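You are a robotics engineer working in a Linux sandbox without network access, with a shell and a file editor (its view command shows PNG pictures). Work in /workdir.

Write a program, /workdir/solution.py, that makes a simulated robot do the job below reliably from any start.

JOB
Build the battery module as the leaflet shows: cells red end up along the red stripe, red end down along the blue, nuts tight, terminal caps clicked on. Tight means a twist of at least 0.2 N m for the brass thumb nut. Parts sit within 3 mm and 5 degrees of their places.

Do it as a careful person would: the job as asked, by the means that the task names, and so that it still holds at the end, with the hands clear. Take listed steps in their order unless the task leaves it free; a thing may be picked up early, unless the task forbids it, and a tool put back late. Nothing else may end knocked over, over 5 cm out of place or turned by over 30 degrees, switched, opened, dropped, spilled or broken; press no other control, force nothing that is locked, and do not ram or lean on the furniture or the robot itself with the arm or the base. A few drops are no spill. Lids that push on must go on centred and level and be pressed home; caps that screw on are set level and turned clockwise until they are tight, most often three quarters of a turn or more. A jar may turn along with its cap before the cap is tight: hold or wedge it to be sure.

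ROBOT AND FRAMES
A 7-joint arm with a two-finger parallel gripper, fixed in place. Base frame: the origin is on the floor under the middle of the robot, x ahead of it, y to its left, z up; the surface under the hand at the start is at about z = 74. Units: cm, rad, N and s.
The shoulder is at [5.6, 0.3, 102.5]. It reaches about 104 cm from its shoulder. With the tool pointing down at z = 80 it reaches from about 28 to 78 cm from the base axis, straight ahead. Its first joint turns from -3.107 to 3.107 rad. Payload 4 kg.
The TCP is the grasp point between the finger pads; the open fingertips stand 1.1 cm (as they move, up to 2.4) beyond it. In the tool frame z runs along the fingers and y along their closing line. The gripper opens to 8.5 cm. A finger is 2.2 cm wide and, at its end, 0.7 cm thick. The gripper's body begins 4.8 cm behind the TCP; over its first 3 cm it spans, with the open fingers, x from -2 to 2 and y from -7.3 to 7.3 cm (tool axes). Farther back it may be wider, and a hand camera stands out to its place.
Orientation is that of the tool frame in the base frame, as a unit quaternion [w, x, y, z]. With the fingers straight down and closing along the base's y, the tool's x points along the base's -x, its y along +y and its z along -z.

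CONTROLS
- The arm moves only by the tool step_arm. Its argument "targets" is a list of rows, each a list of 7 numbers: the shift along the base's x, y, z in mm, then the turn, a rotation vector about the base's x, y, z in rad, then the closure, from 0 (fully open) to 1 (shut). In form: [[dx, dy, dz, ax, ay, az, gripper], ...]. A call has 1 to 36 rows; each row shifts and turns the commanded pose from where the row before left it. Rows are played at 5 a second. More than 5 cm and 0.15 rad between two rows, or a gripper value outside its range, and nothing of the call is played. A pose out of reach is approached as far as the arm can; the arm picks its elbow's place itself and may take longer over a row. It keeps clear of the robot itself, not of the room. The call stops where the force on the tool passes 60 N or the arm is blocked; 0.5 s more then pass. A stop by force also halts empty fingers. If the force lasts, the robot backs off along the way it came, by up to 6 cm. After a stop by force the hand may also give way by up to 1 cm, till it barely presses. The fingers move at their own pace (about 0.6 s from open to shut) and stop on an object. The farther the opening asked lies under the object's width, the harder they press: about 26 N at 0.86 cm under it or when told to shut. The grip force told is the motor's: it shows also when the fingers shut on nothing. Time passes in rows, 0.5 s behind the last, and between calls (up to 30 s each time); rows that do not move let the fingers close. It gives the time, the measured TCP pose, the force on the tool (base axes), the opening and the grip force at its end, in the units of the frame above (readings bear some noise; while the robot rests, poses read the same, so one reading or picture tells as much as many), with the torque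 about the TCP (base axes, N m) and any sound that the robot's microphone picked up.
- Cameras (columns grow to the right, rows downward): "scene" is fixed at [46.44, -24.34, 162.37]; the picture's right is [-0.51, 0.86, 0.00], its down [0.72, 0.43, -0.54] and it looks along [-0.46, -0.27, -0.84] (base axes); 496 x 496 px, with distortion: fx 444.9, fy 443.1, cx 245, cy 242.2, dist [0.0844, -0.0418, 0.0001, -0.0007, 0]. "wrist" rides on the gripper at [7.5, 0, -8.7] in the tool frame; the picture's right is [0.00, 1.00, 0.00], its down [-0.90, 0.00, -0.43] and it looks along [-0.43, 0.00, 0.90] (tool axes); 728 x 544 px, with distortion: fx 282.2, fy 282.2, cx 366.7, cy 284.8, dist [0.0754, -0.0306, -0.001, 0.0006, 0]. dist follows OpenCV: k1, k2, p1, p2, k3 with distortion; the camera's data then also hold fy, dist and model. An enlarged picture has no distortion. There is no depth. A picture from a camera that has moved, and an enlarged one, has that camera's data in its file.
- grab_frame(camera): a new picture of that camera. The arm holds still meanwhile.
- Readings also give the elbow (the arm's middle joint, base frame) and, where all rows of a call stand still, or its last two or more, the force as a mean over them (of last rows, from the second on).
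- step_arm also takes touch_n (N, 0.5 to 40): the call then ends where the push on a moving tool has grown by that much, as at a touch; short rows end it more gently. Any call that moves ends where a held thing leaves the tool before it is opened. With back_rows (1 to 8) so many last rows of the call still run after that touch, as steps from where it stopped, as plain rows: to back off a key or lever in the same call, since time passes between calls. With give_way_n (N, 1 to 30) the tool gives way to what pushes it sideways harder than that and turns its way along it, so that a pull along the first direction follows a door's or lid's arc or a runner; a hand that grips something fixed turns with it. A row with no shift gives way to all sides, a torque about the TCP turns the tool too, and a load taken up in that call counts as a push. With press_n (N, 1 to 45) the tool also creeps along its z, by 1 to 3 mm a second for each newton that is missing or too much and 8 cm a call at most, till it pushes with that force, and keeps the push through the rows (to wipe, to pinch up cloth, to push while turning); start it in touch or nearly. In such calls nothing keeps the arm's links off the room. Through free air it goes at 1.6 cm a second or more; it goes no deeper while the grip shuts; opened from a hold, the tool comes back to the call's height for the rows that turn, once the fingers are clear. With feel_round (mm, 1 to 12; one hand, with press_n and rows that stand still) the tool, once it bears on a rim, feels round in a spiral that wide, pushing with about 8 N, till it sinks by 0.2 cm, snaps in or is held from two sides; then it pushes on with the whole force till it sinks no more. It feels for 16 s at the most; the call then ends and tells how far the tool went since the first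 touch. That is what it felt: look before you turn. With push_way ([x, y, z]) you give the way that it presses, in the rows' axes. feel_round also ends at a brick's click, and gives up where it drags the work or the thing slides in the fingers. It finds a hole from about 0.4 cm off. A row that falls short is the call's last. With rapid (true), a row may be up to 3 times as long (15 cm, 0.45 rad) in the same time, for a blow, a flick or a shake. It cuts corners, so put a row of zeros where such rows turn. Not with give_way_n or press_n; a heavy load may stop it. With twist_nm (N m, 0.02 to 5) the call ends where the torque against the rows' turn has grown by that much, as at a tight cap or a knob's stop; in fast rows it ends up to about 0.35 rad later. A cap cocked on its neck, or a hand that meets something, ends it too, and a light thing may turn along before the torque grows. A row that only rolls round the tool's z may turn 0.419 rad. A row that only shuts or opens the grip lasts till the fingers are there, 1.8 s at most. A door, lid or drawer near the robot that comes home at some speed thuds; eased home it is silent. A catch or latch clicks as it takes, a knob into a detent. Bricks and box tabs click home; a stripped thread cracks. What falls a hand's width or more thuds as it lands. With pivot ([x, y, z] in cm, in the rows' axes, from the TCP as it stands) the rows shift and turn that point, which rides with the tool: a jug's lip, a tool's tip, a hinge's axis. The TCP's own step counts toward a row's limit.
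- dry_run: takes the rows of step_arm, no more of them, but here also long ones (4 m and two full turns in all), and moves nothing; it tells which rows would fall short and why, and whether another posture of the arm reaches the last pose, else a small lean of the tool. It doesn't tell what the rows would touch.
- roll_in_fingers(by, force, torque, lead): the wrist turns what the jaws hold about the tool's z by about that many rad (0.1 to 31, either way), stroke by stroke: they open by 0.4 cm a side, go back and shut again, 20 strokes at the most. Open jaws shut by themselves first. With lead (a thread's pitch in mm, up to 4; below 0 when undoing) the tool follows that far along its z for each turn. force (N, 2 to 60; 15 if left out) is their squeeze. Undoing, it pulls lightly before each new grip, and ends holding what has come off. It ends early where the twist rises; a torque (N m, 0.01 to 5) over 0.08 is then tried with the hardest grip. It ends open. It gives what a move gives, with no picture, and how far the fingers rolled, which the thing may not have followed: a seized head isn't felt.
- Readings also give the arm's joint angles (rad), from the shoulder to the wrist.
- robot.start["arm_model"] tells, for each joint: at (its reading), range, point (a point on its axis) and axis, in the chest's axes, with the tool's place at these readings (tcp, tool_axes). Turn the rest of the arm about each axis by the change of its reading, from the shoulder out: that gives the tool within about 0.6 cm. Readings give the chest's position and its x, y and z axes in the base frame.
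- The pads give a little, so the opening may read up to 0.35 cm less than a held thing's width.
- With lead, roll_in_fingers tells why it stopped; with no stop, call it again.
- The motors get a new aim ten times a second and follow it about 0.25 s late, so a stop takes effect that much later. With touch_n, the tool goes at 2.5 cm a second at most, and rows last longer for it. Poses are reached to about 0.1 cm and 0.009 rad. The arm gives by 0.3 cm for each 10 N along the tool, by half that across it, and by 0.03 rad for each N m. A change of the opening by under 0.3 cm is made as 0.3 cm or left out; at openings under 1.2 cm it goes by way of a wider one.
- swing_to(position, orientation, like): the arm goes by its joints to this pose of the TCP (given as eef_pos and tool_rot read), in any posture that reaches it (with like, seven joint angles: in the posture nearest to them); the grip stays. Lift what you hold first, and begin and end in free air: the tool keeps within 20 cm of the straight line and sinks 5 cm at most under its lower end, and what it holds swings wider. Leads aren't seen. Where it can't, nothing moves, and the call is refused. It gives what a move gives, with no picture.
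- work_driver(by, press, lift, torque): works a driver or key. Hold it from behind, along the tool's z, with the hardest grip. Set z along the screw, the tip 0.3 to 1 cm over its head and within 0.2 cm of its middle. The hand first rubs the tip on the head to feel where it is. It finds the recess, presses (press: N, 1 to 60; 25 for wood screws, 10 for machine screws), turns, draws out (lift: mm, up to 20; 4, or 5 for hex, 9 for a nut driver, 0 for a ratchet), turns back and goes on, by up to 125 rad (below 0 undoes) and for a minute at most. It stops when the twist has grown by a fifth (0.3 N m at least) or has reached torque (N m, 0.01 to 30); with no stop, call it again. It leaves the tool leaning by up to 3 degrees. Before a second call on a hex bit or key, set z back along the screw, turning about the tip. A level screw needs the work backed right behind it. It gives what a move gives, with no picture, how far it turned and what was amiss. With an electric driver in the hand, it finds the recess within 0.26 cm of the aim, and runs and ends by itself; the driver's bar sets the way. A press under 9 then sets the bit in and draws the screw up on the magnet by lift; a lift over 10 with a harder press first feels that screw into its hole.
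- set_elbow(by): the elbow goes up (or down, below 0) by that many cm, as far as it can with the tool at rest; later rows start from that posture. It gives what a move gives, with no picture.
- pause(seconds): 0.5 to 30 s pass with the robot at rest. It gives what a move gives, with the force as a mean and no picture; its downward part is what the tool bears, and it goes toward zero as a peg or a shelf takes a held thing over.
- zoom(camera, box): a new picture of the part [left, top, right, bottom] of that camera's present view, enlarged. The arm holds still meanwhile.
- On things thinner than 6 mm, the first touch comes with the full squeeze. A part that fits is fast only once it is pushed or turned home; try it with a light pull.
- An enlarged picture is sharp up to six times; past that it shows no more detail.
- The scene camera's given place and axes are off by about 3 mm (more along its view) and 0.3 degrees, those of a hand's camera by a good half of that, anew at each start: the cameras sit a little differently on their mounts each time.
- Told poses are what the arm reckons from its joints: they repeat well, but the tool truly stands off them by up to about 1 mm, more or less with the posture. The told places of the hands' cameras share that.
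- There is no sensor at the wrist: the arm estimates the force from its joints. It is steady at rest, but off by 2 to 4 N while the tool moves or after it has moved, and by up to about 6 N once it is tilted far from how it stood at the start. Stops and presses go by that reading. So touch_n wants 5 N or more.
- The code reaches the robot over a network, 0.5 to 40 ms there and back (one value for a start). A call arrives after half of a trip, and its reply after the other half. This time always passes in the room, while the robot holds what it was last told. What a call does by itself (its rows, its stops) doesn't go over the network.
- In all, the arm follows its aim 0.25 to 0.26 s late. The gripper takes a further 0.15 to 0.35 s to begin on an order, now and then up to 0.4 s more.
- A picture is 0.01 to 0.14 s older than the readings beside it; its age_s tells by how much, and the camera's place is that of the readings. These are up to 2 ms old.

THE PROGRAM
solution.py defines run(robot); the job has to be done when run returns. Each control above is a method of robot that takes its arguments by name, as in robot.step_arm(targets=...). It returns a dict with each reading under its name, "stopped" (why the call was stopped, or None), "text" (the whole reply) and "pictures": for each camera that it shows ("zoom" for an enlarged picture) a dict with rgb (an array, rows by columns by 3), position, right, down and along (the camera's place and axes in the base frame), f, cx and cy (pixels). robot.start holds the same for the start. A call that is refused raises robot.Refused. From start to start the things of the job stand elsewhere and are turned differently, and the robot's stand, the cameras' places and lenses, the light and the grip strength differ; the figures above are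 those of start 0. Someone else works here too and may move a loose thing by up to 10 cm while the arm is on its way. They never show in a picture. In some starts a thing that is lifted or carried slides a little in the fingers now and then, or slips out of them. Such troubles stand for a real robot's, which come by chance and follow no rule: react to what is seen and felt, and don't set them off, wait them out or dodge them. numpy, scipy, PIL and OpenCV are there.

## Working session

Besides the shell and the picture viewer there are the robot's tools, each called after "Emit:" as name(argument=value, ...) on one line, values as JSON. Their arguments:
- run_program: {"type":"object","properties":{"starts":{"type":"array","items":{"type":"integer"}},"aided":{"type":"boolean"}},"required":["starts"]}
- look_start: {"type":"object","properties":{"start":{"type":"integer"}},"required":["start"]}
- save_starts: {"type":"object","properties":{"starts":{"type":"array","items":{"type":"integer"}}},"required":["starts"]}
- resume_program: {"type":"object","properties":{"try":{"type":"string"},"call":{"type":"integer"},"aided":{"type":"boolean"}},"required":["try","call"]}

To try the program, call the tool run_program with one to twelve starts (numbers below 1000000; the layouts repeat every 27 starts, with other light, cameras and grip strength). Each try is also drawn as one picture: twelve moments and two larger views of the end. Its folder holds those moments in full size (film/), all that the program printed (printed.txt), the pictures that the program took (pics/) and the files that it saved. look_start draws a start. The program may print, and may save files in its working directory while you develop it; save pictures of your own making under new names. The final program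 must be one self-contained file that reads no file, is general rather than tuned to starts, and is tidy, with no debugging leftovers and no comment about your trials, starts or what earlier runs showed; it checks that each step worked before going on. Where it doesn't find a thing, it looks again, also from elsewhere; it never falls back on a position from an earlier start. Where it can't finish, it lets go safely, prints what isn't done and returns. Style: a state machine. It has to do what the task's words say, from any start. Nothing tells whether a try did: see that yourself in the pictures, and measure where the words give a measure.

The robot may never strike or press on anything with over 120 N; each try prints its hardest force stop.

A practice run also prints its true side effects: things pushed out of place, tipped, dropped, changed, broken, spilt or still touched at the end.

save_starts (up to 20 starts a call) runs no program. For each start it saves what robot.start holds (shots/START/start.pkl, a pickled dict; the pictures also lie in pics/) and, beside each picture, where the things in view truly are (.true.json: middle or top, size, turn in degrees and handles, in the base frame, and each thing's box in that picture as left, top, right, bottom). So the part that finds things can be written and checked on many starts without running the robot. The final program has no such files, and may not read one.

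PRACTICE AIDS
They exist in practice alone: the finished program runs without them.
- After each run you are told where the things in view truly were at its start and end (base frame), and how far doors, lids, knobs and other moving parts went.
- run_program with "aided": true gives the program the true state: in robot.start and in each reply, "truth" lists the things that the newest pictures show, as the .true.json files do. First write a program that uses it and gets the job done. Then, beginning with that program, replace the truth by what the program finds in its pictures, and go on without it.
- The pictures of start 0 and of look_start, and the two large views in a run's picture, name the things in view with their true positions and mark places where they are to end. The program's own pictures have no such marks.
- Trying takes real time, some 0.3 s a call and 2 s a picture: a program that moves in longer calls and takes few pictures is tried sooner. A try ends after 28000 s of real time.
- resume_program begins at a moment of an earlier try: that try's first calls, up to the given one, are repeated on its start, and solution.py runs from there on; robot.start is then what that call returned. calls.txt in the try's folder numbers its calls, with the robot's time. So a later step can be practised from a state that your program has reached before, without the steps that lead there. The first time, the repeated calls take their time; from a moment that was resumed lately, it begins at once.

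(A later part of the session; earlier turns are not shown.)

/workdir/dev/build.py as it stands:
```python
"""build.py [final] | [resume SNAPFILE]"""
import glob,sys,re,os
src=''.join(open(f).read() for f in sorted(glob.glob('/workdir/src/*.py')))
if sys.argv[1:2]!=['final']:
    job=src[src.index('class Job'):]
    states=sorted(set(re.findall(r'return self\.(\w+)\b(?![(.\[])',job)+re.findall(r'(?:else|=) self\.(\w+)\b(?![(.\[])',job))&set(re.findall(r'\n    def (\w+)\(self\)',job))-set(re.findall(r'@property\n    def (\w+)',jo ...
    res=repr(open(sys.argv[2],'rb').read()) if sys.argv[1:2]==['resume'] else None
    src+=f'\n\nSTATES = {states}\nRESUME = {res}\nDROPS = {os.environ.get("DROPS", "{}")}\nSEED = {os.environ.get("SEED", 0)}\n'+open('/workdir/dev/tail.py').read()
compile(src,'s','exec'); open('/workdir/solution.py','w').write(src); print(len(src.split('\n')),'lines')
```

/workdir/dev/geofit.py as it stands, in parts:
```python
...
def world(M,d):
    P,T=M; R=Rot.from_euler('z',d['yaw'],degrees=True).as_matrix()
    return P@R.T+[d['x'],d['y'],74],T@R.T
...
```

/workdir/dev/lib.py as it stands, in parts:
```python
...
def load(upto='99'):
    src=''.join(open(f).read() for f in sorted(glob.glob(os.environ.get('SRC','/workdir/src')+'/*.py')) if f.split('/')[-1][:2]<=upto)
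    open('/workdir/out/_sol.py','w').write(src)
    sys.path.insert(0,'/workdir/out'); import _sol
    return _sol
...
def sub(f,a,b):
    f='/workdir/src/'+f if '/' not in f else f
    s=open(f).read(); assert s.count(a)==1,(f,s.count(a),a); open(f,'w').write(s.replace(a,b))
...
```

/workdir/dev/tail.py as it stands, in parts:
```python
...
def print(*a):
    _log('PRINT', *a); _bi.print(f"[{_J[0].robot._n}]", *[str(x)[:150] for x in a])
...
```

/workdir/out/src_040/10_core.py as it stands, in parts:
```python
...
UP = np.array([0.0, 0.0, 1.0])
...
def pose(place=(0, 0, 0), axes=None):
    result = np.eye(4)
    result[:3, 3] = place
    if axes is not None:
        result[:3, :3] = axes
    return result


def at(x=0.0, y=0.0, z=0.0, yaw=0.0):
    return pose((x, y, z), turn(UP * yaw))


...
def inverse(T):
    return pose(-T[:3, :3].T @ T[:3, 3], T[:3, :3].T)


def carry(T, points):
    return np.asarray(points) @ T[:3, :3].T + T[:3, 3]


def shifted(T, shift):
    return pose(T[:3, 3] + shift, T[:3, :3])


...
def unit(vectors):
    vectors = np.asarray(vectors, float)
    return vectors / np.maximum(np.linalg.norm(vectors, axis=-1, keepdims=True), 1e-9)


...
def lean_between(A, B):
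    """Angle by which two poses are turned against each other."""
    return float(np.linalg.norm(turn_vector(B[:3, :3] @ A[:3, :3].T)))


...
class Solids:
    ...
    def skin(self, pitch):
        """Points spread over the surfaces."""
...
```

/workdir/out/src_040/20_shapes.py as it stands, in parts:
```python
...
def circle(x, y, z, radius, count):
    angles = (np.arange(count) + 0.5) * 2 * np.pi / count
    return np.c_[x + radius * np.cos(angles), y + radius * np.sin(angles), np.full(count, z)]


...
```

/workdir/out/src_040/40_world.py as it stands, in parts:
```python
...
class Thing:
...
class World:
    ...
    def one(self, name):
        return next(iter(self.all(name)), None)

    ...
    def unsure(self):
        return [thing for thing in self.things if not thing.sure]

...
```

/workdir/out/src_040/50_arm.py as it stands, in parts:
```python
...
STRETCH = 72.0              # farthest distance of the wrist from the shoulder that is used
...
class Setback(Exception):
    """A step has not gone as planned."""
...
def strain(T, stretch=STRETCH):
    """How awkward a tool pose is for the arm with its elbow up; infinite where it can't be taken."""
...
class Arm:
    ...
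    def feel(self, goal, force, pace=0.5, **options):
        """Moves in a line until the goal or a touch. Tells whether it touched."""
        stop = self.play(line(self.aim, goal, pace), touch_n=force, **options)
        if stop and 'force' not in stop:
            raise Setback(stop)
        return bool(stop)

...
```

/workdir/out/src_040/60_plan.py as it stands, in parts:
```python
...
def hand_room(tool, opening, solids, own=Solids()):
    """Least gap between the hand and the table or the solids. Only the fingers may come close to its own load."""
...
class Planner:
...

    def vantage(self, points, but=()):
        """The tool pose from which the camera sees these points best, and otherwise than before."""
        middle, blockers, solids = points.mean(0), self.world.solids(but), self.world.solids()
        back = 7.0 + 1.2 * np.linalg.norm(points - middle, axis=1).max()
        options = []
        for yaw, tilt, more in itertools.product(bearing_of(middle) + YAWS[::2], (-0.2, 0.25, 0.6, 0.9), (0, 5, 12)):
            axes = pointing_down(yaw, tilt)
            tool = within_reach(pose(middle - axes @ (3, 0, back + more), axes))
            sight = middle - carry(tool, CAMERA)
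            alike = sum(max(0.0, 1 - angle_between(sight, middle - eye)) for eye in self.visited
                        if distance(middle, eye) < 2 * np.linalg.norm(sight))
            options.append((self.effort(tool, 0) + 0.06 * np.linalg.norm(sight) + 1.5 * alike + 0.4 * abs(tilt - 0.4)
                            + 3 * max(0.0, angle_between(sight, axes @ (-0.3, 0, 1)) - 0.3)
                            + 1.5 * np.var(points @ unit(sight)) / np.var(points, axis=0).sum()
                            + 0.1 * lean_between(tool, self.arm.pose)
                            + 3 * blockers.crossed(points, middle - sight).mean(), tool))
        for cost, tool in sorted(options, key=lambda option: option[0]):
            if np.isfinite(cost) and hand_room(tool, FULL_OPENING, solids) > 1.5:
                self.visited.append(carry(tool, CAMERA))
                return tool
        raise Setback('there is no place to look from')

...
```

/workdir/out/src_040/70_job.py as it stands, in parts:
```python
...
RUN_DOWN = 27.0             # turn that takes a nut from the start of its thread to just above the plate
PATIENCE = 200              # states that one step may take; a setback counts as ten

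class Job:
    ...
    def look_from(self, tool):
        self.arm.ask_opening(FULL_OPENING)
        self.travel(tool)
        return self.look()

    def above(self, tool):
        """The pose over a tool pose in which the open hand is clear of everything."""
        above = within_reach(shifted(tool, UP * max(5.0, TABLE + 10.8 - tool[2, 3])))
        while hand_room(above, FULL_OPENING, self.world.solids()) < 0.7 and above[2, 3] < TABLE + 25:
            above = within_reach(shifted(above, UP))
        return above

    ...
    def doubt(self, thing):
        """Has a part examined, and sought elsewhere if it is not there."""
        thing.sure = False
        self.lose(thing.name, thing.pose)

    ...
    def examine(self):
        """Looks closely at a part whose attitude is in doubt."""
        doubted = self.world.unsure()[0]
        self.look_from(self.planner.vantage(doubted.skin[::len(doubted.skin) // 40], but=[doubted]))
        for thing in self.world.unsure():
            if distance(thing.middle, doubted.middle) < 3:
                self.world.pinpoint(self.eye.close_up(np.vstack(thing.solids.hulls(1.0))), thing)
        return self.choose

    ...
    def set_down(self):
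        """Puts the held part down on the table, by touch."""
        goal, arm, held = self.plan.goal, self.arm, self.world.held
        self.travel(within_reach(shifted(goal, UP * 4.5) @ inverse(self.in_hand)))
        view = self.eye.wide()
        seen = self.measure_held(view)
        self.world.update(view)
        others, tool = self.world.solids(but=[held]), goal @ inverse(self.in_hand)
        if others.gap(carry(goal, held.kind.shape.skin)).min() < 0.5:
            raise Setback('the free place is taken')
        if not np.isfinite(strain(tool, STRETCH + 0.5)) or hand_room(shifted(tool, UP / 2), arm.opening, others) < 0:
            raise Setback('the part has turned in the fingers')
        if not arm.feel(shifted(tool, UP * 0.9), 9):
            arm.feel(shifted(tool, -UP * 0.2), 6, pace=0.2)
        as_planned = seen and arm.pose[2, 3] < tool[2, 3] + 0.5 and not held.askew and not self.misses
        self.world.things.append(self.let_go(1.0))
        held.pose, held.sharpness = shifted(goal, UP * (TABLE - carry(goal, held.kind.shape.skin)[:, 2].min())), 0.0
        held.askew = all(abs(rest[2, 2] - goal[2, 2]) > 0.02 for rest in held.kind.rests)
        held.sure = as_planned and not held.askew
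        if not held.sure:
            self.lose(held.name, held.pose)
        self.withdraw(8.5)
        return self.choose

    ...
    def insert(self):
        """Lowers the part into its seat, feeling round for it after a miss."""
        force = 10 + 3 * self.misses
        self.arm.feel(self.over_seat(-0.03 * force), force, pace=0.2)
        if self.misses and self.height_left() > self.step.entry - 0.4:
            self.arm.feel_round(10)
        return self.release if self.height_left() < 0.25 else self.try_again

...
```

View /workdir/out/m.png

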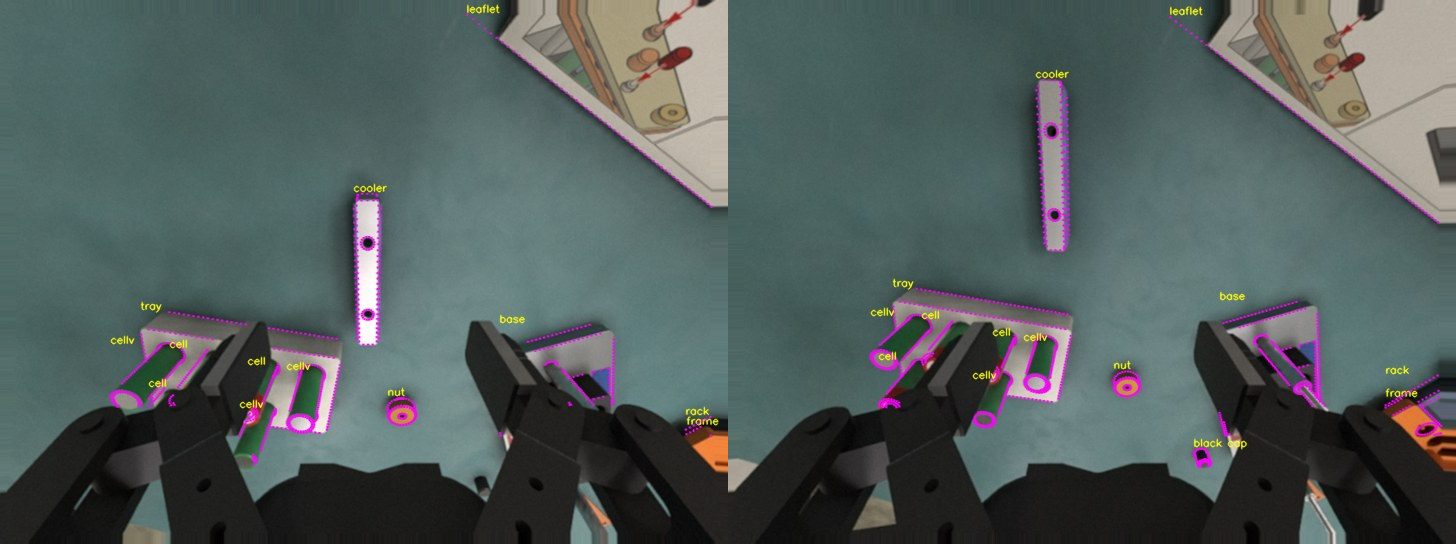

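```bash
cd /workdir && cat dev/lib.py && python - <<'E'
import sys; sys.path.insert(0,'dev')
from lib import sub
f='src/70_job.py'
sub(f,"""        if not np.isfinite(strain(tool, STRETCH + 0.5)) or hand_room(shifted(tool, UP / 2), arm.opening, others) < 0:
            raise Setback('the part has turned in the fingers')
        if not arm.feel(shifted(tool, UP * 0.9), 9):
            arm.feel(shifted(tool, -UP * 0.2), 6, pace=0.2)
""","""        rises = [rise for rise in (0, 0.4, 0.8) if hand_room(shifted(tool, UP * (rise + 0.5)), arm.opening, others) > 0]
        if not rises or not np.isfinite(strain(tool, STRETCH + 0.5)):
            raise Setback('the part has turned in the fingers')
        if not arm.feel(shifted(tool, UP * (rises[0] + 0.9)), 9):
            arm.feel(shifted(tool, UP * (rises[0] - 0.2)), 6, pace=0.2)
""")
sub(f,'''        """Puts the held part down on the table, by touch."""''','''        """Puts the held part down on the table, by touch. Where the fingers have no room, it is let go just above."""''')
sub(f,'''        """Looks closely at a part whose attitude is in doubt."""
        doubted = self.world.unsure()[0]
        self.look_from(self.planner.vantage(doubted.skin[::len(doubted.skin) // 40], but=[doubted]))
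''','''        """Looks closely at a part whose attitude is in doubt; at a cap from one end, since only the ends differ."""
        doubted = self.world.unsure()[0]
        points = carry(doubted.pose, circle(0, 0, 0.75, 0.75, 12)) if 'cap' in doubted.name else doubted.skin
        self.look_from(self.planner.vantage(points[::max(len(points) // 40, 1)], but=[doubted]))
''')
sub(f,"PATIENCE = 200  ","PATIENCE = 300  ")
E
awk 'length>120' src/*.py; python dev/build.py; cat dev/t_snap.py | head -30
```

```text
import glob,sys,types,pickle,time,os
import numpy as np, cv2
def load(upto='99'):
    src=''.join(open(f).read() for f in sorted(glob.glob(os.environ.get('SRC','/workdir/src')+'/*.py')) if f.split('/')[-1][:2]<=upto)
    open('/workdir/out/_sol.py','w').write(src)
    sys.path.insert(0,'/workdir/out'); import _sol
    return _sol
def overlay(S,view,items,scale=1):
    im=np.ascontiguousarray(view.rgb.astype(np.uint8))
    im[~view.clear]=(im[~view.clear]*0.5+(60,0,60)).astype(np.uint8)
    if scale!=1: im=cv2.resize(im,None,fx=scale,fy=scale,interpolation=cv2.INTER_CUBIC)
    for label,shape,T in items:
        e,_=S.edges_in_sight(view,shape,T,S.Solids())
        uv=(view.project(S.carry(T,e[:,:3]))+.5)*scale-.5
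        for u,v in uv: cv2.circle(im,(int(round(u*16)),int(round(v*16))),9,(255,0,255),-1,cv2.LINE_AA,4)
        if len(uv) and label: cv2.putText(im,label,(int(uv[:,0].min()),int(uv[:,1].min())-2),0,0.35,(255,255,0),1,cv2.LINE_AA)
    return im
def hand(S,l):
    T=S.pose(l['p'],l['R']); return S.hand_in_sight(l['w']).moved(T)
def sub(f,a,b):
    f='/workdir/src/'+f if '/' not in f else f
    s=open(f).read(); assert s.count(a)==1,(f,s.count(a),a); open(f,'w').write(s.replace(a,b))
def between(f,a,b,new):
    f='/workdir/src/'+f if '/' not in f else f
    s=open(f).read(); assert s.count(a)==1,(f,s.count(a),a); i=s.index(a); j=s.index(b,i+1) if b else len(s)
    open(f,'w').write(s[:i]+new+s[j:])
def trace(S):
    W=S.World; m=W.measure
    def measure(self,view,thing,slack,bl,**k):
        f=m(self,view,thing,slack,bl,**k)
        if thing.name in TR:
            sc,sh=self.judge(view,thing,f.pose)
            print('    ',thing.name,'known' if thing in self.things else 'new',np.round(f.pose[:3,3],1),'up%.1f yaw%.0f'%(f.pose[2,2],np.degrees(S.yaw_of(f.pose))),'col %.2f share %.2f sup %.2f'%(sc,sh,f.support))
        return f
    W.measure=measure
import os
TR=os.environ.get('TR','').split(',')
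3034 lines
import sys; sys.path.insert(0,'/workdir/dev')
from lib import *; import replay
np.set_printoptions(precision=2,suppress=True,linewidth=200)
S=load()
def show(p,t0):
    if p is None: print('  NO PLAN %.1fs'%(time.time()-t0)); return
    g=p.grip; print('  plan',p.thing.name,p.thing.middle,'mounts' if p.mounts else f'to {p.goal[:3,3]} side {g.side}',f'cost {p.cost:.2f} w {g.width} open {g.opening:.1f} z',g.tool[:3,2],'way',g.way,'c',g.centre,'%.1fs'%(time.time()-t0))
if __name__=='__main__':
    j=replay.job(S,'/workdir/runs/013_start12/snap0357.pkl'); w=j.world; n=w.one('nut'); b=w.one('base')
    print(S.carry(S.inverse(b.pose),n.middle))
    for z,flip in (((-.29,.15,.945),0),((0,0,1),0),((-.29,.15,.945),1)):
        R=S.turn(S.shortest_turn(S.UP,z))@(S.about_x(np.pi)[:3,:3] if flip else np.eye(3)); n.pose=S.pose(np.array([62.6,6.46,76.2])-R@(0,0,.94),R); n.askew=True
        print(S.carry(S.inverse(b.pose),n.middle),w.solids(but=[n]).gap(n.skin).min()); t=time.time(); show(j.best_plan(),t)
    j=replay.job(S,'/workdir/runs/013_start34/snap0283.pkl'); w=j.world
    print([(t.name,t.middle,t.pose[:3,2]) for t in w.things if t.name in('cell','nut')])
    t=time.time(); p=j.best_plan(); show(p,t)
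    t=time.time(); j.make_room(); show(j.plan,t)
    j=replay.job(S,sorted(glob.glob('/workdir/runs/017_start34/snap05*.pkl'))[1]); w=j.world; n=w.one('black cap'); b=w.one('base')
    for xy in ((6.2,-3.95),(2,-3.95),(0,4.0),(6.7,-1.5),(6.7,1.6),(8.8,-2)):
      for yaw in (0,.8,1.57,None):
        n.pose=b.pose@n.kind.centred(np.r_[xy,1.95],(S.at(yaw=yaw)@S.on_side(0) if yaw is not None else np.eye(4))[:3,:3]); n.askew=True; n.sure=True
        print(xy,yaw,end=''); t=time.time(); show(j.best_plan(),t)
```

```bash
cd /workdir && cat dev/tail.py | grep -n -i -B2 -A14 "drops\|resume" | head -120; cat > /tmp/tv.py <<'E'
import sys; sys.path.insert(0,'/workdir/dev')
from lib import *; import replay
np.set_printoptions(precision=2,suppress=True,linewidth=200)
S=load()
for n in (407,429,451,472,513,532,551):
    for new in (0,1):
        j=replay.job(S,f'/workdir/runs/040_start459/snap{n:04d}.pkl'); d=j.world.one('red cap')
        res=[]
        for spin in (0,.5,1,1.57,2.2,2.7):
            j.planner.visited=[]
            T=d.pose.copy(); piv=S.pose(d.middle); d2=S.Thing('red cap',piv@S.at(yaw=spin)@S.inverse(piv)@T)
            pts=S.carry(d2.pose,S.circle(0,0,.75,.75,12)) if new else d2.skin
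            tool=j.planner.vantage(pts[::max(len(pts)//40,1)],but=[d])
            s=S.unit(d2.middle-S.carry(tool,S.CAMERA)); res.append(abs(s@d2.pose[:3,2]))
        print(n,'new' if new else 'old',np.array(res))
E
python /tmp/tv.py
```

```text
60-    _draw(view, [(t.name, t.kind.shape, t.pose, self.solids(but=[t])) for t in new])
61-World.pinpoint = _pin
62:# injected drops: DROPS = {label prefix: probability}
63-_RNG = [None]; _DONE = set()
64-_travel = Job.travel
65-def _trav(self, goal):
66-    held = self.world.held
67:    if held and DROPS and self.plan.mounts and self.step.label not in _DONE:
68-        _DONE.add(self.step.label)
69:        if _RNG[0].random() < max([p for k, p in DROPS.items() if self.step.label.startswith(k)] + [0]):
70-            poses = self.planner.way(self.arm.aim, goal, self.arm.opening, self.load())
71-            k = int(_RNG[0].integers(1, len(poses) + 1)); self.arm.play(poses[:k]); _log('INJECT drop', held.name, 'at', self.arm.pose[:3, 3], k, len(poses))
72-            self.arm.ask_opening(self.plan.grip.width + 1.5); self.arm.play((poses + poses[-1:] * 3)[k:k + 3])
73-            self.arm.reading = dict(self.arm.reading, text='the held thing left the tool'); raise Setback('injected drop')
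74-    return _travel(self, goal)
75-Job.travel = _trav
76-class _Spy:
77-    def __init__(s, r): s.__dict__['r'] = r
78-    def __getattr__(s, k):
79-        a = getattr(s.r, k)
80-        if k not in ('step_arm', 'roll_in_fingers', 'swing_to', 'pause', 'set_elbow'): return a
81-        def f(**kw):
82-            l = a(**kw); rows = kw.get('targets'); o = {x: y for x, y in kw.items() if x not in ('targets', 'position', 'orientation', 'like')}
83-            snd = [x for x in l['text'].split('\n') if any(w in x.lower() for w in ('sound', 'click', 'thud', 'hear', 'crack'))]
--
103-for _n in STATES: _wrap_state(_n)
104-def run(robot):
105:    if RESUME:
106:        s = _pk.loads(RESUME); j = Job.__new__(Job); j.robot = _Spy(robot); j.arm = Arm(j.robot); j.arm.closure = s['closure']
107-        if 'eef_pos' not in robot.start: j.arm.reading = robot.pause(seconds=0.5)
108-        j.eye = Eye.__new__(Eye); j.eye.__dict__.update(robot=j.robot, arm=j.arm, lens=dict(s['lens'], rgb=np.zeros((544, 728, 3))), mount=s['mount'], correction=s['corr'], balance=s.get('balance'))
109-        j.world = w = World(); j.planner = Planner(w, j.arm); w.astray = s.get('astray', {}); w.ground.bare = np.unpackbits(s['bare'])[:w.ground.bare.size].reshape(w.ground.bare.shape) > 0
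110-        w.things = [Thing(**t) for t in s['things']]; w.mounted = [Thing(**t) for t in s['mounted']]
111-        j.bearing = s['bearing']; j.reset(); j.ready = True; j.steps = [x for x in leaflet_steps(w.one('base').pose) if x.label in s['left']]
112-        j.survey = getattr(j, s['state']); _J[0] = j; j.look()
113-    else: j = Job(_Spy(robot))
114:    _J[0] = j; _RNG[0] = np.random.default_rng(int(abs(robot.start['eef_pos'][0] * 1000 + robot.start['eef_pos'][1] * 77)) + SEED + int(np.asarray(robot.start['pictures']['scene']['rgb']).sum() if not RESUME else 0))
115-    try: j.run()
116-    except Exception: _log(_tb.format_exc()); _bi.print(_tb.format_exc()[-900:])
117-    _log('END')
407 old [0.01 0.01 0.01 0.01 0.   0.  ]
407 new [0.01 0.44 0.44 0.42 0.01 0.01]
429 old [0.01 0.   0.   0.   0.01 0.01]
429 new [0.45 0.45 0.4  0.   0.01 0.4 ]
451 old [0.01 0.02 0.02 0.02 0.03 0.03]
451 new [0.42 0.43 0.01 0.02 0.45 0.45]
472 old [0.03 0.03 0.03 0.03 0.03 0.02]
472 new [0.04 0.45 0.45 0.46 0.45 0.03]
513 old [0.01 0.01 0.   0.   0.   0.  ]
513 new [0.45 0.39 0.01 0.39 0.41 0.45]
532 old [0.02 0.01 0.01 0.   0.   0.01]
532 new [0.45 0.01 0.   0.01 0.42 0.44]
551 old [1. 1. 1. 1. 1. 1.]
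551 new [1. 1. 1. 1. 1. 1.]
```

```bash
cd /workdir && python - <<'E'
import sys; sys.path.insert(0,'dev')
from lib import sub
f='src/70_job.py'
sub(f,'''        points = carry(doubted.pose, circle(0, 0, 0.75, 0.75, 12)) if 'cap' in doubted.name else doubted.skin
        self.look_from(self.planner.vantage(points[::max(len(points) // 40, 1)], but=[doubted]))
''','''        axis = doubted.pose[:3, 2] * ('cap' in doubted.name)
        self.look_from(self.planner.vantage(doubted.skin[::len(doubted.skin) // 40], [doubted], axis))
''')
f='src/60_plan.py'
sub(f,'''    def vantage(self, points, but=()):
        """The tool pose from which the camera sees these points best, and otherwise than before."""
''','''    def vantage(self, points, but=(), axis=(0, 0, 0)):
        """The tool pose from which the camera sees these points best: otherwise than before, and along the axis."""
''')
sub(f,'''                            + 0.1 * lean_between(tool, self.arm.pose)
                            + 3 * blockers''','''                            + 0.1 * lean_between(tool, self.arm.pose) - 2 * min(abs(unit(sight) @ axis), 0.6)
                            + 3 * blockers''')
E
cat > /tmp/tv.py <<'E'
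import sys; sys.path.insert(0,'/workdir/dev')
from lib import *; import replay
np.set_printoptions(precision=2,suppress=True,linewidth=200)
S=load()
for n in (407,429,451,472,513,532,551):
        j=replay.job(S,f'/workdir/runs/040_start459/snap{n:04d}.pkl'); d=j.world.one('red cap')
        res=[];ds=[]
        for spin in (0,.5,1,1.57,2.2,2.7):
            j.planner.visited=[]
            T=d.pose.copy(); piv=S.pose(d.middle); d2=S.Thing('red cap',piv@S.at(yaw=spin)@S.inverse(piv)@T)
            tool=j.planner.vantage(d2.skin[::len(d2.skin)//40],[d],d2.pose[:3,2])
            s=S.unit(d2.middle-S.carry(tool,S.CAMERA)); res.append(abs(s@d2.pose[:3,2])); ds.append(tool[2,3])
        print(n,np.array(res),np.array(ds))
E
python /tmp/tv.py; awk 'length>120' src/*.py
```

```text
407 [0.44 0.44 0.44 0.42 0.44 0.44] [83.5 83.5 83.5 83.5 83.5 83.5]
429 [0.44 0.6  0.44 0.44 0.44 0.44] [83.56 77.61 83.56 83.56 83.56 83.56]
451 [0.59 0.6  0.42 0.44 0.45 0.45] [77.55 77.55 83.49 83.49 83.49 83.49]
472 [0.45 0.44 0.46 0.45 0.44 0.44] [83.53 83.53 83.53 83.53 83.53 83.53]
513 [0.6  0.45 0.44 0.44 0.43 0.44] [77.61 83.55 83.55 83.55 83.55 83.55]
532 [0.59 0.45 0.43 0.43 0.42 0.43] [77.6  83.54 83.54 83.54 83.54 83.54]
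551 [1. 1. 1. 1. 1. 1.] [82.22 82.22 82.22 82.22 82.22 82.22]
```

```bash
cd /workdir && python dev/mock.py 3 2>&1 | tail -3; DROPS="{'red cap':1,'black cap':0.8,'first nut':0.25,'copper':0.2,'cooling':0.2}" SEED=7 python dev/build.py && cp -r src out/src_041
```

```text
[389] The module is built.
3 calls 389 sim 455 cpu 40
3034 lines
```

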